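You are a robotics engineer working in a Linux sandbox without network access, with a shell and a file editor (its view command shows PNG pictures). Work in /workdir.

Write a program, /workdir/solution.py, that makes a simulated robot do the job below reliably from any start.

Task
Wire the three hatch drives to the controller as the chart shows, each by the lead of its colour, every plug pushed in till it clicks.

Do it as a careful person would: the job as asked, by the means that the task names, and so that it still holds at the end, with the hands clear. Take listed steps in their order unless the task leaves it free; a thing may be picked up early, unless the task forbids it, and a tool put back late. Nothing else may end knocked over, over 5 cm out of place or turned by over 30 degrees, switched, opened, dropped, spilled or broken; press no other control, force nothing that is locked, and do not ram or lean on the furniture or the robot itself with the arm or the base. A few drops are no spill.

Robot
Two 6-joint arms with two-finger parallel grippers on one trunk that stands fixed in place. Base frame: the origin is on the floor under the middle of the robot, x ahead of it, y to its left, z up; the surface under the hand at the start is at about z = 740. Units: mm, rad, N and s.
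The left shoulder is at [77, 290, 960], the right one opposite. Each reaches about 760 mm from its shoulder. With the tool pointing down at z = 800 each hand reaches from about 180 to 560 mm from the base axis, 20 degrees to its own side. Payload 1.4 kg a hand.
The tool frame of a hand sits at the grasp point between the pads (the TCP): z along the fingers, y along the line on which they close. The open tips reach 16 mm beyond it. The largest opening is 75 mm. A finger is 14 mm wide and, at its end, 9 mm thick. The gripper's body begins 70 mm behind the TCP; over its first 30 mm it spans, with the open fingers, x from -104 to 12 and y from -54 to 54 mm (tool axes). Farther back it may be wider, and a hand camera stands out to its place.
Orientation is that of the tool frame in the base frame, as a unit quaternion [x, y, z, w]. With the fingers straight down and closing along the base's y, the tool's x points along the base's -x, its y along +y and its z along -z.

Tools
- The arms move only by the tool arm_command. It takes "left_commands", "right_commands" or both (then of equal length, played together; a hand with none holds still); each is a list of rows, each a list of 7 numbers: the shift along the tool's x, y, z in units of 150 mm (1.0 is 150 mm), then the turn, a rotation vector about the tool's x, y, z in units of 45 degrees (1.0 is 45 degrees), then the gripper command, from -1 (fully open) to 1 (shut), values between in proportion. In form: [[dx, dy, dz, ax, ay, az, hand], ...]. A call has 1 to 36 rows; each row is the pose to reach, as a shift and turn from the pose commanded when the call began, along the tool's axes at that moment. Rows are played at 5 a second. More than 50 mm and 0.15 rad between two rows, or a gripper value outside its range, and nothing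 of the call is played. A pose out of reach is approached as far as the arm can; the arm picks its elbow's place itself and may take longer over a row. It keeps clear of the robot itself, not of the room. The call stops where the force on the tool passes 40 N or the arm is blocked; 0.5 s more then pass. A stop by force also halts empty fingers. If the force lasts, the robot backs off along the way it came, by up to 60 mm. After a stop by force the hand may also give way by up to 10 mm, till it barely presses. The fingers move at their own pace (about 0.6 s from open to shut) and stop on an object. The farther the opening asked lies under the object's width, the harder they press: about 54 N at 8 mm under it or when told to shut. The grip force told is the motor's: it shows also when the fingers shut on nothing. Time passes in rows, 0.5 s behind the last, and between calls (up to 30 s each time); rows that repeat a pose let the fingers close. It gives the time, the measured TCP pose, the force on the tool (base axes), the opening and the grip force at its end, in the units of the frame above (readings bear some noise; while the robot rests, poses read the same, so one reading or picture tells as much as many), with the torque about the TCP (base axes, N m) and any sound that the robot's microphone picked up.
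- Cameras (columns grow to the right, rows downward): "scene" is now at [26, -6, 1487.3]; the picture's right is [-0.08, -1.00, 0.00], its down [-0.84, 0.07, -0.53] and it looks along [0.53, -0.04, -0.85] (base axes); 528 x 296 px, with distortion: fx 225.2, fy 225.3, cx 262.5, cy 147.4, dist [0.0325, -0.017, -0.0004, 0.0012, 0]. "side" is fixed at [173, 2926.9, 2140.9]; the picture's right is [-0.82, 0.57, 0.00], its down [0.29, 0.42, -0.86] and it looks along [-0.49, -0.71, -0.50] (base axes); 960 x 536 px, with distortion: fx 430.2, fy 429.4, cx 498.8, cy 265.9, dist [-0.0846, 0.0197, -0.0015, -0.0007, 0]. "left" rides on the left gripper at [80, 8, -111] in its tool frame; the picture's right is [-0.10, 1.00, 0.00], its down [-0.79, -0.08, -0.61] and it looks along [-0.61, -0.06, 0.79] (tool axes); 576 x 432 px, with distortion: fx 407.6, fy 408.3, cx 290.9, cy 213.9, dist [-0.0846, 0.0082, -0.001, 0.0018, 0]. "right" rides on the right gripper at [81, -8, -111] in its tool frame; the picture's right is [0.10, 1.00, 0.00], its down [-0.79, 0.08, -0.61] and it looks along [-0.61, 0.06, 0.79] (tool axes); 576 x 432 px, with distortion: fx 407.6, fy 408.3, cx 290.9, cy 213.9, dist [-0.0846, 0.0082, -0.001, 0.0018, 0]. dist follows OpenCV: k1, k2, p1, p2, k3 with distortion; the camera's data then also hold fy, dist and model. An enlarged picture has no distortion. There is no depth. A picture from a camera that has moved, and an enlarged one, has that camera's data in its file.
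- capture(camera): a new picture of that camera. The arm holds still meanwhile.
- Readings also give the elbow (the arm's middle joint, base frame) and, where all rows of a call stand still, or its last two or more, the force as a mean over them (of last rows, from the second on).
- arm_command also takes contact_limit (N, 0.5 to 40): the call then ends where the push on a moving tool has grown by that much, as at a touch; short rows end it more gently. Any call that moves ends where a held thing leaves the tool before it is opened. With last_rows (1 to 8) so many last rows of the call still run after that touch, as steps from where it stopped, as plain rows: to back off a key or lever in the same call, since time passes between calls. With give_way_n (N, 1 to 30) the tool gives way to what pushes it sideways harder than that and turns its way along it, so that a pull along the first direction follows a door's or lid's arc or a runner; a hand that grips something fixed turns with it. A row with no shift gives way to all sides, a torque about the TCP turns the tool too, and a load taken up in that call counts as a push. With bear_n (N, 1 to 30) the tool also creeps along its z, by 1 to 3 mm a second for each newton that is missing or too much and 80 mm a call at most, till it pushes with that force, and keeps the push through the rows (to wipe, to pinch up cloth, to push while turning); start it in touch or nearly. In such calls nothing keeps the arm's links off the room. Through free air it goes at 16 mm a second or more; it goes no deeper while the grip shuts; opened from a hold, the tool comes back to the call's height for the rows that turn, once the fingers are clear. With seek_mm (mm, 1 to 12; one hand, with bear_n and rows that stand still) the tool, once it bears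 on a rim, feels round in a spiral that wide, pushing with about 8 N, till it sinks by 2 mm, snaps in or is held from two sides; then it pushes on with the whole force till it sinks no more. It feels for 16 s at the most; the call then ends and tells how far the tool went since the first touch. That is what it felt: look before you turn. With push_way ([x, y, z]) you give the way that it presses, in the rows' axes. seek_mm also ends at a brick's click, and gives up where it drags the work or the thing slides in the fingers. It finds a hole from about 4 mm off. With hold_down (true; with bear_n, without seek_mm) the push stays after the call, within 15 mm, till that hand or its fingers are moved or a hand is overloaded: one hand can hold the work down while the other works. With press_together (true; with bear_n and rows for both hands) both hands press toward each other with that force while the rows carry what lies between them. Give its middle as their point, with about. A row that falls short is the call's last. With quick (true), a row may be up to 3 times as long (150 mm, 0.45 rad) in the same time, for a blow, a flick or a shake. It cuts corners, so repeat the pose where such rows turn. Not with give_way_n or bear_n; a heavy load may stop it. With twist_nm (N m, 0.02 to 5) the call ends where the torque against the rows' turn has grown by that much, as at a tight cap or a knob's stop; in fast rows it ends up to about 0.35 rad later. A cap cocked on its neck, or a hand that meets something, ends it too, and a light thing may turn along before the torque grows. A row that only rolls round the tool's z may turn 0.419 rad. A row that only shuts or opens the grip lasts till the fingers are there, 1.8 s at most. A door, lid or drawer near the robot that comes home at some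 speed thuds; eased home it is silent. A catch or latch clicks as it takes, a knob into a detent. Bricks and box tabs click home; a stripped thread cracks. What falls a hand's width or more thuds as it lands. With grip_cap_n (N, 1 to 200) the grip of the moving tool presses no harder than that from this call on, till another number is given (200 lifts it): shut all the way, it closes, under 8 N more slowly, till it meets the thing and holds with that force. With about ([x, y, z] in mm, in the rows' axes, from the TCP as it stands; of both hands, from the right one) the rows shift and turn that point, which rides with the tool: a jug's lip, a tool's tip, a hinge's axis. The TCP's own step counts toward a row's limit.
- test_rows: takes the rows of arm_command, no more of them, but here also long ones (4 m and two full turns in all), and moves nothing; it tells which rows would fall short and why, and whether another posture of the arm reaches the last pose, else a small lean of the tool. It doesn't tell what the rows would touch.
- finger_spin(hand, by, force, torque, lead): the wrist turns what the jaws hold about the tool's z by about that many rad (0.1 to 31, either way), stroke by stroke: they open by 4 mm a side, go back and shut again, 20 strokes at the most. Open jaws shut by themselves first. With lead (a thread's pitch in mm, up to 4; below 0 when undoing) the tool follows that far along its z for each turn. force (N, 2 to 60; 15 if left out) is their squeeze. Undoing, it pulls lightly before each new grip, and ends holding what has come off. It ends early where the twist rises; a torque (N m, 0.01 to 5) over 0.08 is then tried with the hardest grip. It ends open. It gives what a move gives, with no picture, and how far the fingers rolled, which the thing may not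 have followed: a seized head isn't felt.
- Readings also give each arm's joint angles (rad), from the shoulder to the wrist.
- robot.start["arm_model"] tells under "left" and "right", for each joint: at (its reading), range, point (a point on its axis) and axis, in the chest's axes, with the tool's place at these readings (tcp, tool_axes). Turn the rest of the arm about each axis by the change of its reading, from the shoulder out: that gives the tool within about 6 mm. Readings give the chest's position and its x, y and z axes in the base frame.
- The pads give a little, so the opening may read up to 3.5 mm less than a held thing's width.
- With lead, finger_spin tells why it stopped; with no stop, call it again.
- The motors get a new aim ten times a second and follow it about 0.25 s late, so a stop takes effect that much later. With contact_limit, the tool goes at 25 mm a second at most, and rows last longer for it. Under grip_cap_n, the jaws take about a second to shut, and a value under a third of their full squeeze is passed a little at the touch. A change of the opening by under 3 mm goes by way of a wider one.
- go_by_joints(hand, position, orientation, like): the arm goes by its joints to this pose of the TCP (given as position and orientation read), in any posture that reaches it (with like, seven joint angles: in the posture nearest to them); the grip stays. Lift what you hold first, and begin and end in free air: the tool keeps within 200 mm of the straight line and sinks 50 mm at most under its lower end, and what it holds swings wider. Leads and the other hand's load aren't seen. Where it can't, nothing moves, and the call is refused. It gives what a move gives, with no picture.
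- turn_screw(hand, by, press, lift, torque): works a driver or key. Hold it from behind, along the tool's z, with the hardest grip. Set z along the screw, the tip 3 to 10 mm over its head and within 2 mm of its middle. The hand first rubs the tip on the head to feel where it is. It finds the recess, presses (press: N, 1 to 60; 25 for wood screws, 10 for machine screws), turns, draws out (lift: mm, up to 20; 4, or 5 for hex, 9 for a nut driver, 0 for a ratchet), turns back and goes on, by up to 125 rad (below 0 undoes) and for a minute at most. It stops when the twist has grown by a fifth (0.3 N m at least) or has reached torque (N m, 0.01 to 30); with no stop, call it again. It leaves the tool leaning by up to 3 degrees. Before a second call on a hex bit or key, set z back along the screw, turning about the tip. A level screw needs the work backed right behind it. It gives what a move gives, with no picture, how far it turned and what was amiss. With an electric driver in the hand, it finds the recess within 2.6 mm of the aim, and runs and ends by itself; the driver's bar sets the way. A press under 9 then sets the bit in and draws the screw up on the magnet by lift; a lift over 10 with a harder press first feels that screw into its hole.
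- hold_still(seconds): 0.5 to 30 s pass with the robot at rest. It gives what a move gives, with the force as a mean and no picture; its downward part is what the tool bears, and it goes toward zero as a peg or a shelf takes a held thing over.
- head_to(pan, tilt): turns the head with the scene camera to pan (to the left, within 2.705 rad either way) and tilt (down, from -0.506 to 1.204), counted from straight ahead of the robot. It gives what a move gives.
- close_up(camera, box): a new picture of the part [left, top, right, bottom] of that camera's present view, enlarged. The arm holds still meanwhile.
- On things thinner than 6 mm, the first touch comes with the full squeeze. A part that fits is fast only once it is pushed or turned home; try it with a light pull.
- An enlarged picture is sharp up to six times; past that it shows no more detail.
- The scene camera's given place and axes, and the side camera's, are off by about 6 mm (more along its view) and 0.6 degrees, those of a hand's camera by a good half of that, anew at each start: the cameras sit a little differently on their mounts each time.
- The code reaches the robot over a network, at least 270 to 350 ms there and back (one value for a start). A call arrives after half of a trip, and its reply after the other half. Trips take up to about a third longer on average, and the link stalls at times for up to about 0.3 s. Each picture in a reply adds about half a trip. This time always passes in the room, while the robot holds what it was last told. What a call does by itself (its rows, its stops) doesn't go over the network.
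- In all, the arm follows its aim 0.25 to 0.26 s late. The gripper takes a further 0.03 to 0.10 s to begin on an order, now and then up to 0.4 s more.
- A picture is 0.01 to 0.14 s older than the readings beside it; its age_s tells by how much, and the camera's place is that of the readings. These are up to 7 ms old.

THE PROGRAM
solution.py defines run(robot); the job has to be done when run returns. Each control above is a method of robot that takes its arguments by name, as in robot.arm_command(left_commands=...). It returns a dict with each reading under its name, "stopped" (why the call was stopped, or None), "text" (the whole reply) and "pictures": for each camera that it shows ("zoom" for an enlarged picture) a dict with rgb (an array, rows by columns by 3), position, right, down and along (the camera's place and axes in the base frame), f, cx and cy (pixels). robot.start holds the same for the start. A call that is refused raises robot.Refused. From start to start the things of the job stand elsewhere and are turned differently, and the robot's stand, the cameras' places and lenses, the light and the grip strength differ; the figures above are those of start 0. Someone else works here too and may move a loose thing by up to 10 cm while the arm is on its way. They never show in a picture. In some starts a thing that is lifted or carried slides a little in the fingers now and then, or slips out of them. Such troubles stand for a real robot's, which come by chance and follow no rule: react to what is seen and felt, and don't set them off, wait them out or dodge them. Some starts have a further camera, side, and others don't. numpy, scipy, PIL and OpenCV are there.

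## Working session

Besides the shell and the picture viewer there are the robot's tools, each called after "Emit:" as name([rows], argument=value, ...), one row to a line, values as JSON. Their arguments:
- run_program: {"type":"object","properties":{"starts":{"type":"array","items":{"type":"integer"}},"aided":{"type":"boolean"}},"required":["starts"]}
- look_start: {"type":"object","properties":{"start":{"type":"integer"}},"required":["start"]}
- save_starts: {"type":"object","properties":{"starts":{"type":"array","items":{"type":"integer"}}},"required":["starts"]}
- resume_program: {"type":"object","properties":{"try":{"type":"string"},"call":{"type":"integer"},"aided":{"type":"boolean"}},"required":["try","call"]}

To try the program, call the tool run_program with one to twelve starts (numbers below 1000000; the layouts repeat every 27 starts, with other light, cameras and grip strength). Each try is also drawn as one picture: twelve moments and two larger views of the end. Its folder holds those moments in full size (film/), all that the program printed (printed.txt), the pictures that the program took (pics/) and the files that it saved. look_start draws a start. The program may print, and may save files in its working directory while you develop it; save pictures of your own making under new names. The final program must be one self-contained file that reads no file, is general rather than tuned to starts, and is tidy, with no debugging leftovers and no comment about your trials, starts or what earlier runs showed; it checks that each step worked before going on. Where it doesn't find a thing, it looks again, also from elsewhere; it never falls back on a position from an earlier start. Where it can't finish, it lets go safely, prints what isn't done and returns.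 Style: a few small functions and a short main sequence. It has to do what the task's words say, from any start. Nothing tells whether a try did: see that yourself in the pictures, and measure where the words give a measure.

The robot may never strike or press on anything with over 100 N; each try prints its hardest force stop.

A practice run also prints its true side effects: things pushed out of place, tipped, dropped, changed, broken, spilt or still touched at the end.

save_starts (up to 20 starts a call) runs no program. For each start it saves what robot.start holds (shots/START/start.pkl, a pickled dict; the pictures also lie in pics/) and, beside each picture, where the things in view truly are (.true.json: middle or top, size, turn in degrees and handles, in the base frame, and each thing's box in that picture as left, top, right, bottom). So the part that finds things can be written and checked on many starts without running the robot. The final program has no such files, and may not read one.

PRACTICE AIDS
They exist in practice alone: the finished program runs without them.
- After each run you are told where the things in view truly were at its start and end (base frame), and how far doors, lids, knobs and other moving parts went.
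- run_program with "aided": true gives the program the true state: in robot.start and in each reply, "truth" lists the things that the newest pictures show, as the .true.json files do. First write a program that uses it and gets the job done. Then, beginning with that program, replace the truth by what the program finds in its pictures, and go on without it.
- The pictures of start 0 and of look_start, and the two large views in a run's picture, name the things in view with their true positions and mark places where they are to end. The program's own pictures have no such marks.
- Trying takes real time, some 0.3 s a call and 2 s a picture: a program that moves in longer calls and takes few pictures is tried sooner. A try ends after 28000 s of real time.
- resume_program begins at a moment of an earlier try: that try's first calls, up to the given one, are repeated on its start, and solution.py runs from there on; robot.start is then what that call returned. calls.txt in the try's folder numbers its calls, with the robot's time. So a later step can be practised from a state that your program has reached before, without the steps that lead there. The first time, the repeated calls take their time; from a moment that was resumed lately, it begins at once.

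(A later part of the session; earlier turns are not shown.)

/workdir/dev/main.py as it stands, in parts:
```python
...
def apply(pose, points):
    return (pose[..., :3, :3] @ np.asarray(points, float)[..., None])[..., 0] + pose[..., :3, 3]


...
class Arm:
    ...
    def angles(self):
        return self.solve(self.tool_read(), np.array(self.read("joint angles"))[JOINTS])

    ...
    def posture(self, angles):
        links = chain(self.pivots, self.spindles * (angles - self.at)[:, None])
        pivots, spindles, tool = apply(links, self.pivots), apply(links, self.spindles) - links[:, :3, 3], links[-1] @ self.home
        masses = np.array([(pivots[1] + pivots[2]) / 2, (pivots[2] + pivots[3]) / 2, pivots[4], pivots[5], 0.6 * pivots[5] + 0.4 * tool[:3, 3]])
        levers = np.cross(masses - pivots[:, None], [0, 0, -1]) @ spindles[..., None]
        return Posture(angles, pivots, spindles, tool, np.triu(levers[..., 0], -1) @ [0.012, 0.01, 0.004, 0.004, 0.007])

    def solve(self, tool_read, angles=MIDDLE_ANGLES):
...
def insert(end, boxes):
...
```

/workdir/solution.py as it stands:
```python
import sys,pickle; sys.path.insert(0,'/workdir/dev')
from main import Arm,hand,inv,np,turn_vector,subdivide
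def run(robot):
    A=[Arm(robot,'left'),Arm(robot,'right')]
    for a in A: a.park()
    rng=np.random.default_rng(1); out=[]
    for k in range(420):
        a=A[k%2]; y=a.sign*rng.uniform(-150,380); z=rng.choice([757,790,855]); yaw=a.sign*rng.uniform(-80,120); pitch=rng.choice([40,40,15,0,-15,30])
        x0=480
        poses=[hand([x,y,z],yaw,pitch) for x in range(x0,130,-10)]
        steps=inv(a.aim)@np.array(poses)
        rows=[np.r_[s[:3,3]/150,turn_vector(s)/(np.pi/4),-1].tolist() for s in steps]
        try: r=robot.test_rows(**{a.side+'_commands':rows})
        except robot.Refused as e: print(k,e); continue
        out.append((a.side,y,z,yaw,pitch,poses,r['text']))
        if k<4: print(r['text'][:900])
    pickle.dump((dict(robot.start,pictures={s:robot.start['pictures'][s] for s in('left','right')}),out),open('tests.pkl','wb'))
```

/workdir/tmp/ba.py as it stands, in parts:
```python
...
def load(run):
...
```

```bash
cd /workdir && cat > tmp/body.py <<'EOF'
import sys,pickle,re; sys.path.insert(0,'dev')
from main import *
st,out=pickle.load(open('runs/025_start4/tests.pkl','rb'))
class R: start=st
A={s:Arm(R,s) for s in('left','right')}; D=[]; free=[]
for side,y,z,yaw,pitch,poses,text in out:
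    a=A[side]; m=re.search(r'fall short: row ([\d, ]+) \(row (\d+): (.*?);',text)
    rows=[int(v) for v in m[1].split(',')] if m else []
    if m and 'body' in m[3] and rows[0]>1:
        p=a.posture(a.solve(poses[rows[0]-2]))
        if norm(p.tool-poses[rows[0]-2])<1: D.append((a.sign,y*a.sign,z,yaw*a.sign,pitch,p,poses[rows[0]-2][0,3]))
    for k,q in enumerate(poses):
        if k+1 not in rows and k%3==0:
            p=a.posture(a.solve(q))
            if norm(p.tool-q)<1: free.append((a.sign,p))
print(len(D),len(free)); pickle.dump((D,free),open('tmp/body.pkl','wb'))
for sg,y,z,yaw,pitch,p,x in sorted(D,key=lambda d:d[5].pivots[4][1]*d[0])[::3]:
    f=lambda v:(v*[1,sg,1]).round().astype(int)
    print(int(x),int(y),z,int(yaw),pitch,'elbow',f(p.pivots[2]),'w1',f(p.pivots[3]),'w2',f(p.pivots[4]),'w3',f(p.pivots[5]),'cam',f(apply(p.tool,[80,0,-111])),p.angles.round(1))
EOF
python3 tmp/body.py | sed 's/  */ /g'
```

```text
250 2850
320 -139 790 -17 40 elbow [ 147 110 1145] w1 [ 235 -84 1010] w2 [ 264 -148 965] w3 [ 272 -124 919] cam [194 -99 824] [1.1 0.8 1.6 0.3 2.1 0.7]
200 -125 855 -38 30 elbow [ 98 156 1190] w1 [ 157 -67 1088] w2 [ 174 -132 1038] w3 [ 179 -108 990] cam [102 -48 911] [1.3 0.5 1.7 0.5 1.9 0.6]
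310 -31 790 33 40 elbow [ 153 116 1147] w1 [ 252 -77 1019] w2 [ 266 -107 942] w3 [268 -59 919] cam [ 199 -104 824] [1.1 0.8 1.6 0.9 2.3 1.7]
200 -105 855 -28 40 elbow [ 85 178 1202] w1 [ 129 -35 1076] w2 [ 143 -104 1030] w3 [156 -81 984] cam [ 84 -41 889] [1.4 0.4 1.9 0.3 2.1 0.7]
310 -91 757 -23 40 elbow [ 147 127 1159] w1 [225 -27 975] w2 [258 -93 934] w3 [264 -72 886] cam [188 -40 791] [ 1.1 0.7 1.9 -0.1 2. 0.6]
190 -29 855 14 40 elbow [ 82 169 1199] w1 [ 120 -53 1084] w2 [ 126 -86 1008] w3 [141 -42 984] cam [ 62 -62 889] [1.4 0.4 1.8 0.9 2.3 1.7]
290 -41 757 28 15 elbow [ 174 130 1149] w1 [ 288 -41 1003] w2 [311 -75 930] w3 [298 -38 895] cam [197 -93 844] [1. 0.8 1.7 0.7 1.8 1.5]
300 -34 757 -3 15 elbow [ 175 139 1155] w1 [ 292 -24 1002] w2 [322 -66 936] w3 [309 -35 895] cam [194 -28 844] [0.9 0.7 1.7 0.5 1.8 0.9]
270 -61 757 -48 30 elbow [ 142 150 1177] w1 [223 4 988] w2 [257 -58 942] w3 [252 -41 892] cam [187 32 813] [ 1.1 0.6 2.1 -0. 1.7 0.2]
290 43 790 48 40 elbow [ 150 146 1171] w1 [ 250 -26 1017] w2 [260 -44 936] w3 [256 6 919] cam [201 -55 824] [1. 0.6 1.8 0.9 2.2 2. ]
210 8 855 45 15 elbow [ 109 206 1209] w1 [ 212 3 1101] w2 [ 228 -27 1024] w3 [216 15 993] cam [136 -67 942] [1.1 0.3 1.9 1. 1.8 1.9]
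200 47 855 24 40 elbow [ 82 214 1215] w1 [ 136 6 1084] w2 [ 143 -22 1005] w3 [154 26 984] cam [ 80 -9 889] [1.3 0.3 2.1 0.9 2.3 1.8]
220 -42 855 -52 40 elbow [ 83 245 1221] w1 [ 158 58 1068] w2 [ 187 -13 1036] w3 [189 -3 984] cam [139 62 889] [1.2 0.2 2.3 0. 1.7 0.2]
320 18 757 -2 30 elbow [ 158 172 1183] w1 [259 42 992] w2 [298 -8 937] w3 [293 20 892] cam [195 25 813] [0.9 0.6 2.1 0.1 2. 0.8]
260 -34 757 -54 40 elbow [ 134 171 1191] w1 [194 66 969] w2 [233 -1 938] w3 [231 7 886] cam [184 74 791] [ 1. 0.5 2.4 -0.4 1.6 0.1]
300 43 757 -6 15 elbow [ 170 182 1183] w1 [ 289 54 1001] w2 [326 15 937] w3 [309 42 895] cam [195 55 844] [0.8 0.6 2.1 0.3 1.7 0.7]
210 102 855 35 40 elbow [ 82 242 1221] w1 [ 156 44 1083] w2 [ 164 23 1002] w3 [169 72 984] cam [103 24 889] [1.2 0.2 2.2 1. 2.2 1.9]
180 67 757 -4 0 elbow [ 137 190 1198] w1 [224 64 997] w2 [246 32 923] w3 [224 64 888] cam [100 74 868] [1. 0.4 2.3 0.4 1.6 0.9]
290 123 757 44 40 elbow [ 151 183 1191] w1 [242 66 986] w2 [262 41 909] w3 [254 88 886] cam [196 30 791] [0.9 0.5 2.2 0.5 2.3 1.7]
300 132 790 40 40 elbow [ 135 213 1206] w1 [ 245 84 1020] w2 [270 54 945] w3 [262 99 919] cam [200 45 824] [0.9 0.4 2.3 0.5 2.3 1.6]
180 100 790 -7 0 elbow [ 116 230 1214] w1 [ 224 95 1030] w2 [248 64 956] w3 [224 95 921] cam [101 111 901] [0.9 0.3 2.4 0.5 1.6 0.8]
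320 79 757 -11 40 elbow [ 146 206 1201] w1 [220 124 974] w2 [270 70 935] w3 [270 89 886] cam [190 105 791] [ 0.8 0.4 2.5 -0.4 2. 0.5]
220 138 790 -57 0 elbow [ 126 229 1213] w1 [ 244 101 1030] w2 [271 72 956] w3 [244 101 921] cam [176 205 901] [ 0.8 0.3 2.3 0.5 1.6 -0.2]
240 59 757 -76 30 elbow [ 128 221 1210] w1 [208 129 989] w2 [253 77 941] w3 [234 87 892] cam [212 181 813] [ 0.9 0.3 2.6 -0.2 1.3 -0.4]
210 144 855 -53 0 elbow [ 89 269 1223] w1 [ 236 109 1095] w2 [ 263 80 1021] w3 [236 109 986] cam [163 209 966] [ 0.8 0.1 2.3 0.8 1.6 -0.1]
200 82 855 -31 40 elbow [ 39 351 1213] w1 [ 121 158 1072] w2 [ 150 90 1033] w3 [157 108 984] cam [ 86 151 889] [ 1.2 -0.3 2.7 0.1 2. 0.5]
240 54 757 -63 40 elbow [ 128 217 1209] w1 [178 156 970] w2 [227 96 938] w3 [218 100 886] cam [181 173 791] [ 0.9 0.3 2.7 -0.6 1.4 -0.2]
290 126 757 28 15 elbow [ 160 224 1202] w1 [ 283 131 1003] w2 [321 103 933] w3 [298 131 895] cam [197 77 844] [0.6 0.4 2.3 0.3 1.8 1.1]
300 111 790 -22 30 elbow [ 113 254 1219] w1 [ 231 152 1021] w2 [285 107 975] w3 [275 122 925] cam [185 160 846] [ 0.7 0.2 2.5 -0.1 1.7 0.3]
220 137 790 -38 15 elbow [ 89 270 1223] w1 [ 206 152 1033] w2 [246 111 972] w3 [227 132 928] cam [137 204 877] [0.8 0.1 2.6 0.2 1.6 0.1]
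210 205 790 -47 -15 elbow [ 155 228 1205] w1 [ 283 131 1011] w2 [298 119 929] w3 [262 149 905] cam [177 241 918] [ 0.6 0.4 2.3 0.7 1.6 -0.2]
230 194 757 -73 0 elbow [ 139 237 1211] w1 [243 153 997] w2 [273 128 923] w3 [243 153 888] cam [207 271 868] [ 0.7 0.3 2.5 0.3 1.6 -0.6]
290 183 790 40 30 elbow [ 115 259 1219] w1 [ 248 160 1029] w2 [287 131 961] w3 [269 165 925] cam [195 103 846] [0.6 0.2 2.5 0.3 2.1 1.3]
210 120 855 70 0 elbow [ 58 302 1223] w1 [ 225 162 1095] w2 [ 255 136 1021] w3 [225 162 986] cam [183 45 966] [ 0.7 -0.1 2.4 0.8 1.6 1.9]
210 100 757 48 -15 elbow [ 167 230 1201] w1 [269 163 980] w2 [300 143 905] w3 [261 158 872] cam [178 64 885] [0.6 0.4 2.5 0.3 1.3 1.4]
220 89 790 66 -15 elbow [ 128 253 1216] w1 [ 252 169 1013] w2 [287 145 941] w3 [251 159 905] cam [200 45 918] [0.6 0.2 2.5 0.3 1.3 1.8]
220 138 757 48 0 elbow [ 141 245 1212] w1 [249 171 997] w2 [282 149 923] w3 [249 171 888] cam [166 79 868] [0.6 0.3 2.5 0.3 1.6 1.4]
210 178 855 -67 15 elbow [ 23 331 1215] w1 [ 197 189 1099] w2 [ 240 155 1036] w3 [213 170 993] cam [169 276 942] [ 0.7 -0.3 2.6 0.6 1.4 -0.5]
210 185 855 55 15 elbow [ 34 320 1218] w1 [ 210 184 1101] w2 [ 241 161 1027] w3 [215 192 993] cam [149 98 942] [ 0.7 -0.2 2.5 0.9 1.8 1.6]
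310 222 790 32 40 elbow [ 103 273 1222] w1 [ 226 198 1015] w2 [279 165 959] w3 [267 196 919] cam [198 153 824] [0.6 0.1 2.7 0. 2.2 1. ]
230 106 790 78 -15 elbow [ 117 267 1220] w1 [ 241 194 1013] w2 [281 170 943] w3 [245 181 905] cam [220 59 918] [0.5 0.2 2.6 0.3 1.3 1.9]
320 225 757 22 40 elbow [ 142 256 1214] w1 [222 213 978] w2 [283 181 931] w3 [273 206 886] cam [198 174 791] [ 0.5 0.3 2.7 -0.4 2.1 0.8]
310 167 757 -27 40 elbow [ 145 255 1213] w1 [203 224 969] w2 [271 187 938] w3 [265 191 886] cam [192 228 791] [ 0.5 0.3 2.8 -0.7 1.6 0. ]
250 216 855 0 40 elbow [ -44 374 1179] w1 [ 142 242 1072] w2 [ 203 199 1033] w3 [199 217 984] cam [117 218 889] [ 0.6 -0.6 2.8 0.3 1.9 0.5]
230 143 790 77 -15 elbow [ 113 279 1221] w1 [ 246 228 1013] w2 [286 212 941] w3 [247 218 905] cam [219 96 918] [0.4 0.1 2.6 0.3 1.3 1.7]
210 290 855 45 40 elbow [ -52 370 1176] w1 [ 147 246 1083] w2 [ 191 218 1018] w3 [175 255 984] cam [117 196 889] [ 0.6 -0.6 2.8 0.8 2.2 1.3]
230 234 757 77 15 elbow [ 115 279 1221] w1 [ 233 233 1003] w2 [267 220 927] w3 [232 243 895] cam [207 131 844] [0.4 0.1 2.7 0.3 1.8 1.7]
220 175 855 -59 40 elbow [ -61 360 1173] w1 [ 145 258 1071] w2 [ 212 224 1033] w3 [195 219 984] cam [153 290 889] [ 0.5 -0.6 2.9 0.3 1.2 -0.5]
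210 288 855 84 30 elbow [ 10 320 1213] w1 [ 217 239 1094] w2 [ 242 229 1015] w3 [208 261 990] cam [199 164 911] [ 0.4 -0.3 2.6 1. 2.1 1.9]
270 280 757 52 30 elbow [ 120 282 1220] w1 [229 249 996] w2 [280 234 931] w3 [253 259 892] cam [195 181 813] [0.3 0.2 2.8 0. 2.1 1.2]
200 300 855 -39 -15 elbow [ 85 293 1224] w1 [ 283 241 1076] w2 [303 236 995] w3 [259 251 970] cam [163 331 983] [ 0.3 0. 2.4 0.9 1.7 -0.4]
300 227 790 -25 30 elbow [ 80 295 1224] w1 [ 224 256 1020] w2 [293 238 976] w3 [275 239 925] cam [188 281 846] [ 0.3 0. 2.7 -0.1 1.5 -0.2]
270 288 790 52 30 elbow [ 72 297 1224] w1 [ 226 257 1028] w2 [280 243 965] w3 [253 267 925] cam [193 190 846] [ 0.3 -0. 2.7 0.2 2. 1.1]
260 226 790 -49 30 elbow [ 50 302 1222] w1 [ 201 268 1023] w2 [266 253 973] w3 [242 247 925] cam [179 321 846] [ 0.2 -0.1 2.8 -0. 1.3 -0.6]
240 270 757 97 15 elbow [ 121 290 1221] w1 [ 246 269 1003] w2 [279 263 926] w3 [239 279 895] cam [254 165 844] [0.2 0.2 2.7 0.4 1.8 1.9]
230 191 790 90 -15 elbow [ 88 296 1224] w1 [ 226 277 1013] w2 [268 271 941] w3 [229 267 905] cam [231 143 918] [0.1 0. 2.8 0.3 1.3 1.7]
210 278 855 73 15 elbow [ -21 312 1203] w1 [ 207 279 1101] w2 [ 249 272 1029] w3 [212 287 993] cam [179 177 942] [ 0.1 -0.4 2.6 0.9 1.8 1.4]
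210 327 855 100 30 elbow [ 9 305 1214] w1 [ 230 281 1094] w2 [ 257 278 1015] w3 [215 300 990] cam [232 204 911] [ 0.1 -0.3 2.6 1. 2.1 1.9]
290 288 757 29 15 elbow [ 142 296 1217] w1 [ 273 289 1001] w2 [328 286 938] w3 [297 293 895] cam [198 236 843] [0.1 0.2 2.6 0.1 1.7 0.6]
320 274 790 -11 40 elbow [ 80 299 1224] w1 [ 201 292 1003] w2 [279 288 971] w3 [271 285 919] cam [190 302 824] [ 0.1 -0. 2.9 -0.4 1.5 -0.1]
270 306 855 14 30 elbow [ -36 303 1197] w1 [ 190 296 1086] w2 [ 261 294 1040] w3 [243 300 990] cam [149 275 911] [ 0. -0.5 2.7 0.4 1.7 0.2]
220 375 855 85 40 elbow [ -13 298 1207] w1 [ 208 303 1084] w2 [ 253 304 1014] w3 [216 326 984] cam [209 244 889] [-0. -0.4 2.7 0.7 2.3 1.4]
220 341 757 -56 0 elbow [ 126 302 1220] w1 [244 304 997] w2 [284 305 923] w3 [244 304 888] cam [176 408 868] [-0. 0.2 2.7 0.2 1.6 -1. ]
210 345 855 62 30 elbow [ -67 295 1179] w1 [ 169 305 1092] w2 [ 227 307 1032] w3 [198 321 990] cam [153 235 911] [-0. -0.6 2.8 0.7 2. 1. ]
230 306 790 -50 15 elbow [ 49 299 1222] w1 [ 218 307 1035] w2 [269 309 968] w3 [235 300 928] cam [162 389 877] [-0. -0.1 2.8 0.3 1.4 -0.9]
230 225 790 81 -15 elbow [ 107 303 1222] w1 [ 248 311 1013] w2 [283 313 937] w3 [242 301 905] cam [222 178 918] [-0.1 0.1 2.7 0.4 1.3 1.4]
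310 358 757 33 40 elbow [ 143 308 1216] w1 [205 314 972] w2 [281 321 936] w3 [268 330 886] cam [199 285 791] [-0.1 0.2 2.9 -0.6 1.9 0.4]
200 322 855 -27 15 elbow [ -48 282 1190] w1 [ 184 320 1099] w2 [ 238 329 1035] w3 [208 319 993] cam [106 371 942] [-0.2 -0.5 2.7 0.8 1.4 -0.6]
190 355 790 -18 -15 elbow [ 142 311 1216] w1 [ 288 330 1011] w2 [309 333 930] w3 [262 331 905] cam [144 371 918] [-0.1 0.2 2.5 0.6 1.7 -0.4]
240 252 790 97 -15 elbow [ 95 308 1223] w1 [ 231 337 1013] w2 [268 345 938] w3 [231 328 905] cam [246 204 918] [-0.2 0.1 2.7 0.4 1.3 1.5]
240 297 790 -75 30 elbow [ 72 303 1224] w1 [ 228 341 1030] w2 [267 351 956] w3 [233 324 925] cam [209 419 846] [-0.2 -0. 2.7 0.4 1. -1.6]
210 344 855 66 15 elbow [ -24 275 1201] w1 [ 198 341 1100] w2 [ 247 355 1034] w3 [213 353 993] cam [167 248 942] [-0.3 -0.4 2.6 0.7 1.8 0.8]
320 329 790 -19 40 elbow [ 87 308 1224] w1 [ 211 342 1007] w2 [282 363 968] w3 [272 346 919] cam [195 373 824] [-0.3 0. 2.8 -0.3 1.2 -0.5]
230 354 757 -69 15 elbow [ 110 316 1222] w1 [ 229 355 1003] w2 [267 367 930] w3 [233 346 895] cam [193 454 844] [-0.3 0.1 2.7 0.3 1.3 -1.5]
290 336 790 -35 30 elbow [ 82 307 1224] w1 [ 231 355 1026] w2 [289 374 969] w3 [268 352 925] cam [189 409 846] [-0.3 0. 2.7 0.1 1.2 -0.9]
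230 277 855 103 -15 elbow [ 18 283 1216] w1 [ 214 362 1078] w2 [ 247 376 1003] w3 [213 352 970] cam [241 231 983] [-0.4 -0.3 2.6 0.8 1.3 1.4]
220 302 855 -59 40 elbow [ -17 259 1201] w1 [ 180 364 1085] w2 [ 218 384 1012] w3 [194 346 984] cam [152 416 889] [-0.5 -0.4 2.7 0.8 0.9 -1.5]
190 373 855 -20 15 elbow [ -24 252 1197] w1 [ 178 367 1100] w2 [ 223 393 1034] w3 [198 370 993] cam [ 90 410 942] [-0.5 -0.5 2.7 0.8 1.4 -0.9]
240 318 757 -75 40 elbow [ 142 345 1213] w1 [235 397 985] w2 [256 409 904] w3 [228 368 886] cam [207 447 791] [-0.5 0.3 2.7 0.4 0.9 -1.9]
260 360 790 113 0 elbow [ 100 322 1223] w1 [ 242 400 1030] w2 [277 419 956] w3 [242 400 921] cam [292 287 901] [-0.5 0.1 2.6 0.5 1.6 1.5]
200 369 855 -27 40 elbow [ -5 210 1189] w1 [ 129 395 1084] w2 [ 158 435 1016] w3 [155 393 984] cam [ 82 430 889] [-0.9 -0.5 2.8 0.8 0.9 -1.4]
220 371 855 104 0 elbow [ 34 280 1219] w1 [ 209 414 1095] w2 [ 240 438 1021] w3 [209 414 986] cam [240 294 966] [-0.7 -0.2 2.5 0.8 1.6 1.2]
270 350 790 115 -15 elbow [ 118 343 1219] w1 [ 236 430 1013] w2 [264 451 937] w3 [237 419 905] cam [291 307 918] [-0.6 0.2 2.6 0.4 1.3 1.4]
230 369 790 86 -15 elbow [ 132 363 1213] w1 [ 246 464 1012] w2 [265 481 932] w3 [235 446 905] cam [227 322 918] [-0.7 0.3 2.4 0.6 1.4 0.8]
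```

```bash
cd /workdir; cat dev/build.sh; cat dev/dbg.py; sed -n 1,330p dev/main.py
```

```text
#!/bin/bash
# build.sh dev|final
cd /workdir
if [ "$1" = final ]; then grep -v '#D$' dev/main.py > solution.py; else cp dev/main.py solution.py; fi
python3 -c "import solution" && wc -l solution.py
import pickle, time, traceback, numpy as np, cv2
from scipy.spatial.transform import Rotation
np.set_printoptions(precision=1,suppress=True,linewidth=220)
LIMIT=1100; STORE=[]
class Abort(BaseException): pass
LOG=[]; TILES=[]; FITS=[]; OUT=[]; ECHO=False
class Proxy:
    def __init__(s,robot): s._r=robot; s.start=robot.start; s.Refused=robot.Refused; LOG.append(('start',{},robot.start))
    def __getattr__(s,n):
        def f(**k):
            r=getattr(s._r,n)(**k); q=dict(r)
            q['pictures']={c:{a:b for a,b in p.items() if a!='rgb'} for c,p in r.get('pictures',{}).items()}
            LOG.append((n,k,q))
            if r.get('time_s',0)>LIMIT: raise Abort()
            return r
        return f
def say(*a):
    t=f'{len(LOG)-1:3d} '+' '.join(f'{v:.1f}' if isinstance(v,float) else str(v) for v in a); OUT.append(t)
    if ECHO: print(t)
def truth(end,rel=False):
    for n,k,r in LOG[::-1]:
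        if n in('capture','close_up'):
            ts=[t for t in r.get('truth',[]) if t['name']==end.colour+' plug']
            if not ts: return ''
            ref=end.socket if rel else end.lies
            t=min(ts,key=lambda t:np.linalg.norm(np.array(t['centre'])-ref))
            return f"T{np.array(t['centre']).astype(int)} {t['tilt']}"
def fit(p,model,edges,share): FITS.append((p,model,edges,share)); del FITS[:-6]
def tile(im,label):
    im=cv2.resize(im,(384,288),interpolation=cv2.INTER_AREA); cv2.putText(im,f'{len(LOG)-1} {label}',(3,14),0,.5,(0,255,255),1); TILES.append(im)
def show(p,label): tile(p.rgb[...,::-1].copy(),label)
def patch(p):
    n=patch.n=getattr(patch,'n',-1)+1; TILES[-1][-48:,n%3*62:n%3*62+60]=cv2.resize(p,(60,48))[...,None]
def store(arm,after=False,**k): STORE.append(dict(k,call=len(LOG)-1 if after else len(LOG),side=arm.side,errors=arm.errors.copy(),readings={a:b for a,b in arm.readings.items() if a not in('pictures','truth')},hold=arm.hold))
def peek(end):
    if 'truth' not in LOG[0][2]: return ''
    end.arm.zoom(end.arm.held(),60); return truth(end,True)
def keep(label,last=6):
    if not FITS: return
    p=FITS[-1][0]; im=p.rgb[...,::-1].copy()
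    for q,m,e,s in FITS[-last:]:
        if q is p:
            for a in m: cv2.circle(im,tuple(np.round(a).astype(int).tolist()),1,(255,0,255),-1)
            for a in e: cv2.circle(im,tuple(np.round(a).astype(int).tolist()),1,(0,255,0),-1)
    tile(im,label)
def reply(arm):
    r=arm.readings
    odd=[l for l in r['text'].splitlines() if not l.startswith(('time_s','left','right','chest','head pan','stops so'))]
    if odd: say('   !',' | '.join(odd)[:200])
def moved(arm,tool,within,k):
    if 1: say('   mv',k,(arm.tool()-tool)[:3,3],np.degrees(Rotation.from_matrix(arm.tool()[:3,:3]@tool[:3,:3].T).as_rotvec()))
def save(prefix=''):
    open(prefix+'trace.txt','w').write('\n'.join(OUT)+'\n')
    for k in range(0,len(TILES),20):
        t=TILES[k:k+20]; t+=[t[0]*0]*(-len(t)%5); cv2.imwrite(f'{prefix}dbg{k//20}.jpg',np.vstack([np.hstack(t[i:i+5]) for i in range(0,len(t),5)]))
def wrap(run):
    def go(robot):
        for l in(LOG,TILES,FITS,OUT,STORE): l.clear()
        t=time.process_time()
        try: run(Proxy(robot))
        except Abort: say('ABORT'); print('ABORT')
        except Exception: say(traceback.format_exc()); raise
        finally:
            say('cpu',time.process_time()-t,'time',max(r.get('time_s',0) for _,_,r in LOG))
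            if not ECHO: pickle.dump(LOG,open('log.pkl','wb')); pickle.dump(STORE,open('store.pkl','wb')); save()
    return go
def snap(arm,label): show(arm.look(),label)
"""Wire three hatch drives to their controller as the chart shows, guided by the two hand cameras.

Poses are 4 x 4 matrices in the base frame and lengths are in mm. A plug's frame lies in the middle of its body, with x
toward the pin. A hold is a plug's pose in the tool frame. The left hand serves the drives, the right the controller.
"""
from collections import namedtuple
from dataclasses import dataclass
from itertools import accumulate, combinations, product

import cv2
import numpy as np
from numpy.linalg import inv, norm
from scipy import ndimage
from scipy.spatial.transform import Rotation
import sys; sys.path.insert(0, "/workdir/dev"); import dbg  #D

TABLE = 740.0
PLUG_LEVEL = TABLE + 7.5
SOCKET_LEVEL = TABLE + 42
BOX_TOP = TABLE + 80
TRAVEL_LEVEL = BOX_TOP + 32
COLOURS = ("red", "yellow", "blue")
RING_RADIUS = 9.18
BODY, BODY_EDGE = np.array([14.9, 7.42, 7.42]), 2.0
FINGERTIP = np.array([6.0, 0, 16])  # the fingertips' rear corners in the tool frame
AHEAD, DOWN = np.array([1.0, 0, 0]), np.array([0, 0, -1.0])
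CLEAR_RAY = np.array([-0.41, 0, 0.912])  # a line of sight of the hand camera that passes the fingers
JOINTS = [0, 1, 3, 4, 5, 6]
FRICTION = np.radians([0.2, 0.65, 0.52, 0.42, 0.28, 0.24])  # how far each joint trails its command
STIFFNESS = np.array([80e3, 80e3, 80e3, 10e3, 10e3, 10e3])  # N mm per rad
SURVEY = [(290, 250, 990, 0, 0), (290, 250, 990, 0, 25), (290, 250, 990, 0, 50), (300, 330, 950, 35, 5),
          (380, 150, 920, -10, 25), (380, 330, 900, 0, 35), (330, 250, 900, 80, 20), (280, 200, 930, -30, -10)]
MORE_SURVEY = [(340, y, 900, 0, pitch) for pitch in (30, 20) for y in (420, 300, 180, 60)]
TABLE_MAP = np.array([[1.0, 0, 120], [0, 1, -650], [0, 0, PLUG_LEVEL], [0, 0, 1]])  # map pixel to table point
TABLE_MAP_SIZE = (580, 1300)


class Trouble(Exception):
    """A step did not work."""


# Geometry

def turn(vector):
    vector = np.asarray(vector, float)
    angle = norm(vector, axis=-1)[..., None, None] + 1e-12
    cross = np.cross(np.eye(3), vector[..., None, :]) / angle
    return np.eye(3) + np.sin(angle) * cross + (1 - np.cos(angle)) * cross @ cross


def turn_vector(pose):
    return Rotation.from_matrix(pose[:3, :3]).as_rotvec()


def rigid(shift, axes=np.eye(3)):
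    pose = np.zeros(np.shape(shift)[:-1] + (4, 4))
    pose[..., :3, :3], pose[..., :3, 3], pose[..., 3, 3] = axes, shift, 1
    return pose


def frame(position, yaw=0.0, pitch=0.0, roll=0.0):
    yaw, pitch, roll = np.radians([yaw, pitch, roll])
    return rigid(position, turn([0, 0, yaw]) @ turn([0, -pitch, 0]) @ turn([roll, 0, 0]))


def hand(position, yaw=0.0, pitch=0.0):
    """Tool pose with the fingers leaning forward from straight down by pitch."""
    return frame(position, yaw, pitch) * [-1, 1, -1, 1]


class Grip(namedtuple("Grip", "back height pitch skew roll", defaults=(0, 0))):
    """A way to take a plug or its lead, with the fingertips that far behind the plug's middle and that high over it."""

    @property
    def pose(self):
        """The tool in the plug's frame."""
        return frame([-self.back, 0, self.height], roll=self.roll) @ hand([0, 0, 0], self.skew, self.pitch) @ rigid(-FINGERTIP)

    @property
    def hold(self):
        """The closing fingers turn the plug square to them."""
        return inv(self._replace(skew=0, roll=0).pose)

    @property
    def opening(self):
        return (25 if self.back < BODY[0] else 20) + 0.4 * abs(self.skew)


PLUGGING = Grip(11.5, -4.5, 40)


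def raised(pose, height):
    """Higher up, and from some height on also back from the boxes."""
    return rigid([min(0, 5 - height / 4), 0, height]) @ pose


def overhead(pose):
    return raised(pose, max(0, TRAVEL_LEVEL - pose[2, 3]))


def heading(pose):
    return np.degrees(np.arctan2(pose[1, 0], pose[0, 0]))


def apply(pose, points):
    return (pose[..., :3, :3] @ np.asarray(points, float)[..., None])[..., 0] + pose[..., :3, 3]


def subdivide(start, end):
    """Poses up to the end, no farther apart than two rows may be."""
    step = inv(start) @ end
    count = int(max(norm(step[:3, 3]) / 48, norm(turn_vector(step)) / 0.145)) + 1
    return [start @ rigid(share * step[:3, 3], turn(share * turn_vector(step))) for share in np.arange(1, count + 1) / count]


def chain(pivots, turns):
    """Motion of each link when the joints at these pivots turn by these rotation vectors."""
    steps = rigid(pivots) @ rigid(0 * pivots, turn(turns)) @ rigid(-pivots)
    return np.array(list(accumulate(np.moveaxis(steps, -3, 0), np.matmul)))


def minimise(misfit, x, rounds):
    """Robust Gauss-Newton; misfit gives the errors of the measurements and of the priors, in standard deviations."""
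    for left in range(rounds, 0, -1):
        errors, priors = misfit(x)
        both = np.r_[errors, priors]
        slopes = np.array([(np.concatenate(misfit(x + step)) - both) * 1e3 for step in 1e-3 * np.eye(len(x))]).T
        weights = np.r_[1 / np.hypot(1, errors / (2 * left)), np.ones(len(priors))]
        x = x - np.linalg.lstsq(slopes * weights[:, None], both * weights, rcond=None)[0]
    return x


def body_points():
    ways = np.array([frame([0, 0, 0], yaw, pitch)[:3, 0] for yaw, pitch in product(range(5, 360, 10), range(-85, 90, 10))])
    return np.sign(ways) * (BODY - BODY_EDGE) + BODY_EDGE * ways


def finger_points(side, opening, bulge=0):
    tip = np.array([[6, 0, 16], [6, 7, 16], [-5, 7, 16], [-5, 0, 16]])
    root = np.array([[12, 0, -62], [12, 20, -62], [-95, 20, bulge - 62], [-95, 0, bulge - 62]])
    return (np.linspace(tip, root, 40).reshape(-1, 3) + [0, opening / 2, 0]) * [1, side, 1]


BODY_POINTS = body_points()
RING_POINTS = turn(np.radians(np.arange(0, 360, 5))[:, None] * [1, 0, 0]) @ [0, 0, RING_RADIUS]
HOUSING_POINTS = np.array([*product(np.linspace(-104, 12, 9), np.linspace(-54, 54, 7), (-70, -100)), *product((40, 70, 100), (-28, 0, 28), (-92, -130))])


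def clearance(tool, opening, boxes):
    """How far the hand stays from the boxes. The fingers' front edges touch sooner than they seem to."""
    points = apply(tool, np.r_[finger_points(1, opening, 28), finger_points(-1, opening, 28), HOUSING_POINTS])[:, None]
    return np.maximum(boxes[:, 0] - points, points - boxes[:, 1]).max(2).min()


# Pictures

def camera_pose(data):
    return rigid(data["position"], np.array([data["right"], data["down"], data["along"]]).T)


class Picture:
    """An undistorted picture of a hand camera."""

    def __init__(self, data, arm):
        self.rgb = data["rgb"]
        self.lens = np.array([[data["f"], 0, data["cx"]], [0, data["f"], data["cy"]], [0, 0, 1]])
        if "dist" in data:
            given = self.lens + np.diag([0, data["fy"] - data["f"], 0])
            self.rgb = cv2.undistort(self.rgb, given, np.array(data["dist"], float), None, self.lens)
        self.posture, self.pose_read = arm.posture(arm.angles()), camera_pose(data)
        self.pose = true_camera(self.posture, self.pose_read, arm.errors)
        self.fingers = self.finger_mask(arm.tool(), arm.read("grip_width"))

    def project(self, points):
        local = apply(inv(self.pose), points) @ self.lens.T
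        return local[..., :2] / local[..., 2:]

    def scale(self, point):
        """Pixels to the mm at that point; negative behind the camera."""
        return self.lens[0, 0] / apply(inv(self.pose), point)[2]

    def on_level(self, pixel, level):
        ray = self.pose[:3, :3] @ inv(self.lens) @ [*pixel, 1]
        return self.pose[:3, 3] + ray * (level - self.pose[2, 3]) / ray[2]

    def table_map(self, mask):
        to_pixel = self.lens @ (inv(self.pose) @ TABLE_MAP)[:3]
        return cv2.warpPerspective(mask.astype(np.float32), to_pixel, TABLE_MAP_SIZE, flags=cv2.INTER_LINEAR | cv2.WARP_INVERSE_MAP) > 0.5

    def channels(self):
        return cv2.GaussianBlur(self.rgb.astype(np.float32), (0, 0), 0.7).transpose(2, 0, 1) + 4

    def chroma(self, colour):
        r, g, b = self.channels()
        return {"red": r - g, "yellow": g - b, "blue": b - g}[colour]

    def mask(self, colour):
        r, g, b = channels = self.channels()
        least = 0.3 * np.maximum(channels.max(0), 45)
        if colour == "red":
            return (r - np.maximum(g, b) > least) & (g - b < 0.25 * r)
        if colour == "yellow":
            return (np.minimum(r, 1.15 * g) - b > least) & (g - b > 0.25 * r) & (r > 0.9 * g)
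        return (1.3 * (b - np.maximum(1.1 * r, g)) > least) & (r < 0.6 * b)

    def leads(self, but=None):
        return np.any([self.mask(colour) for colour in COLOURS if colour != but], 0)

    def finger_mask(self, tool, opening):
        covered = np.zeros(self.rgb.shape[:2], np.uint8)
        for side in (-1, 1):
            pixels = self.project(apply(tool, finger_points(side, opening)))
            cv2.fillConvexPoly(covered, cv2.convexHull(pixels.astype(np.int32)), 1)
        return covered > 0


def depth_inside(mask):
    return cv2.distanceTransform(mask.astype(np.uint8), cv2.DIST_L2, 5)


def sample(image, pixels):
    return ndimage.map_coordinates(image.astype(np.float32), [pixels[..., 1], pixels[..., 0]], order=1, mode="nearest")


def outline(pixels, count=90):
    """Weights that blend the pixels into places spread round their hull, and the outward normals there."""
    first = cv2.convexHull(pixels.astype(np.float32), returnPoints=False)[:, 0]
    second = np.roll(first, -1)
    sides = pixels[second] - pixels[first]
    lengths = np.r_[0, np.cumsum(norm(sides, axis=1))]
    share, side = np.modf(np.interp((np.arange(count) + 0.5) / count * lengths[-1], lengths, np.arange(len(lengths))))
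    side = side.astype(int)
    return np.c_[first[side], second[side]], np.c_[1 - share, share], sides[side, ::-1] * [1, -1] / norm(sides[side], axis=1)[:, None]


def fit_shape(picture, image, shape, pose_of, spread, reach, leads, trusted=True):
    """Fit the outline of a convex shape to where image falls off. Gives its pose and the share of outline found."""
    x = np.zeros(len(spread))
    scale = picture.scale(pose_of(x)[:3, 3])
    blur, free = max(1.0, 0.15 * scale), depth_inside(~(picture.fingers | leads)) > 0.8 * scale
    for span in np.geomspace(reach, 0.5, 6):
        pairs, weights, normals = outline(picture.project(apply(pose_of(x), shape)))
        points = (shape[pairs] * weights[..., None]).sum(1)
        rim = picture.project(apply(pose_of(x), points))
        offsets = np.arange(-span * scale - 2 * blur, span * scale + 2 * blur, blur / 4)
        lines = rim[:, None] + normals[:, None] * offsets[:, None]
        fall = -10 * ndimage.gaussian_filter1d(sample(image, lines), 4, order=1, mode="nearest") * sample(trusted & free, lines)
        best = (fall * np.exp(-0.5 * (offsets / offsets[-1]) ** 2)).argmax(1)
        seen = (fall[np.arange(len(best)), best] > 0.08) & (sample(free, rim + 1.5 * scale * normals) > 0.5)
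        edges = rim + normals * offsets[best, None]

        def misfit(x):
            gaps = ((edges - picture.project(apply(pose_of(x), points))) * normals).sum(1)
            return gaps[seen] / max(0.5, 0.3 * span * scale), x / spread
        x = minimise(misfit, x, 2)
    dbg.fit(picture, picture.project(apply(pose_of(x), points)), edges[seen], (np.abs(misfit(x)[0]) < 2.5).sum() / len(seen))  #D
    return pose_of(x), (np.abs(misfit(x)[0]) < 2.5).sum() / len(seen)


def fit_plug(picture, colour, guess, spread, reach):
    """Refine a plug's pose; spread tells how unsure its x, y, z, yaw, pitch and roll are."""
    chroma, mask = picture.chroma(colour), picture.mask(colour)
    if not mask.any():
        return guess, 0.0
    trusted = depth_inside(mask) < 1 + 1.2 * picture.scale(guess[:3, 3])
    image = np.maximum(chroma / np.percentile(chroma[mask], 70), -0.2)
    return fit_shape(picture, image, BODY_POINTS, lambda x: guess @ frame(x[:3], *x[3:]), spread, reach, picture.leads(colour), trusted)


def fit_ring(picture, guess, spread, reach):
    pose, share = fit_shape(picture, picture.channels()[0] / 100, RING_POINTS, lambda x: rigid(guess + x), spread, reach, picture.leads())
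    return pose[:3, 3], share


def fit_lying_plug(picture, colour, guess):
    """A twisted lead may hold its plug on an edge, so several rolls are tried. The pose given leaves the roll out."""
    fits = [fit_plug(picture, colour, guess @ frame([0, 0, 0], roll=roll), [6, 6, 3, 10, 5, 12], 7) for roll in (0, -30, 30)]
    plug, share = max(fits, key=lambda fit: fit[1])
    dbg.say("  roll", np.degrees(np.arcsin(plug[2, 1])), [round(fit[1], 2) for fit in fits])  #D
    return frame(plug[:3, 3], heading(plug), np.degrees(np.arcsin(plug[2, 0]))), share


def find_plugs(picture, colour, least_share):
    """Poses of the plugs of that colour that lie on the table, the best seen first. Other leads may cross them."""
    own = picture.table_map(picture.mask(colour))
    room = depth_inside(own | picture.table_map(ndimage.binary_dilation(picture.leads(colour), iterations=2)) & (depth_inside(~own) < 4.5))
    labels, count = ndimage.label(room > 6.2)
    ways = np.radians(np.arange(0, 360, 3))
    tails = -np.arange(12, 30)[:, None, None] * np.c_[np.cos(ways), np.sin(ways)]
    found = []
    for label in range(1, count + 1):
        core = np.argwhere(labels == label)
        if 8 < len(core) < 500:
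            middle = np.average(core, 0, room[tuple(core.T)] - 6)[::-1]
            boots = sample(room, middle + tails).mean(0)
            guess = frame((TABLE_MAP @ [*middle, 1])[:3], np.degrees(ways[boots.argmax()]))
            if boots.max() > 3.2 and picture.scale(guess[:3, 3]) > 0:
                found.append(fit_plug(picture, colour, guess, [5, 5, 0.3, 15, 0.1, 0.1], 3))
    return [plug for plug, share in sorted(found, key=lambda fit: -fit[1]) if share > least_share]


def follow_lead(picture, colour, plug):
    """For each 10 mm along the lead behind a plug, the pose that the plug would have if the lead ran straight from there."""
    depth, poses = depth_inside(picture.mask(colour)), {0: plug}
    spot = frame(plug[:3, 3], heading(plug)) @ rigid(-20 * AHEAD)
    for back in range(30, 121, 10):
        steps = [spot @ frame([0, 0, 0], bend) @ rigid(-10 * AHEAD) for bend in sorted(range(-15, 16, 3), key=abs)]
        spot = max(steps, key=lambda step: sample(depth, picture.project(apply(step, np.outer([0, -5, -10], AHEAD) + 3 * DOWN))).sum())
        poses[back] = spot @ rigid(back * AHEAD)
    return poses


def ring_between(outer, hole):
    """Middle and radius of the ring that these two contours bound, if they do."""
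    if len(outer) < 48 or not 0.04 < cv2.contourArea(hole) / cv2.contourArea(outer) < 0.32:
        return None
    centre, size, angle = cv2.fitEllipse(outer)
    to_circle = 2 * turn([0, 0, np.radians(angle)])[:2, :2] / np.maximum(size, 1e-3)
    rim, inner = ((contour[:, 0] - centre) @ to_circle for contour in (outer, hole))
    big, small = (norm(points - points.mean(0), axis=1) for points in (rim, inner))
    if big.std() < 0.035 and small.std() < 0.16 * small.mean() and norm(inner.mean(0)) < 0.13:
        return np.r_[centre, max(size) / 2]
    return None


def find_rings(picture):
    """Pixels of the light rings round the sockets."""
    grey = cv2.resize(picture.channels().mean(0), None, fx=3, fy=3, interpolation=cv2.INTER_CUBIC)
    groups = []
    for level in np.geomspace(28, 204, 22):
```

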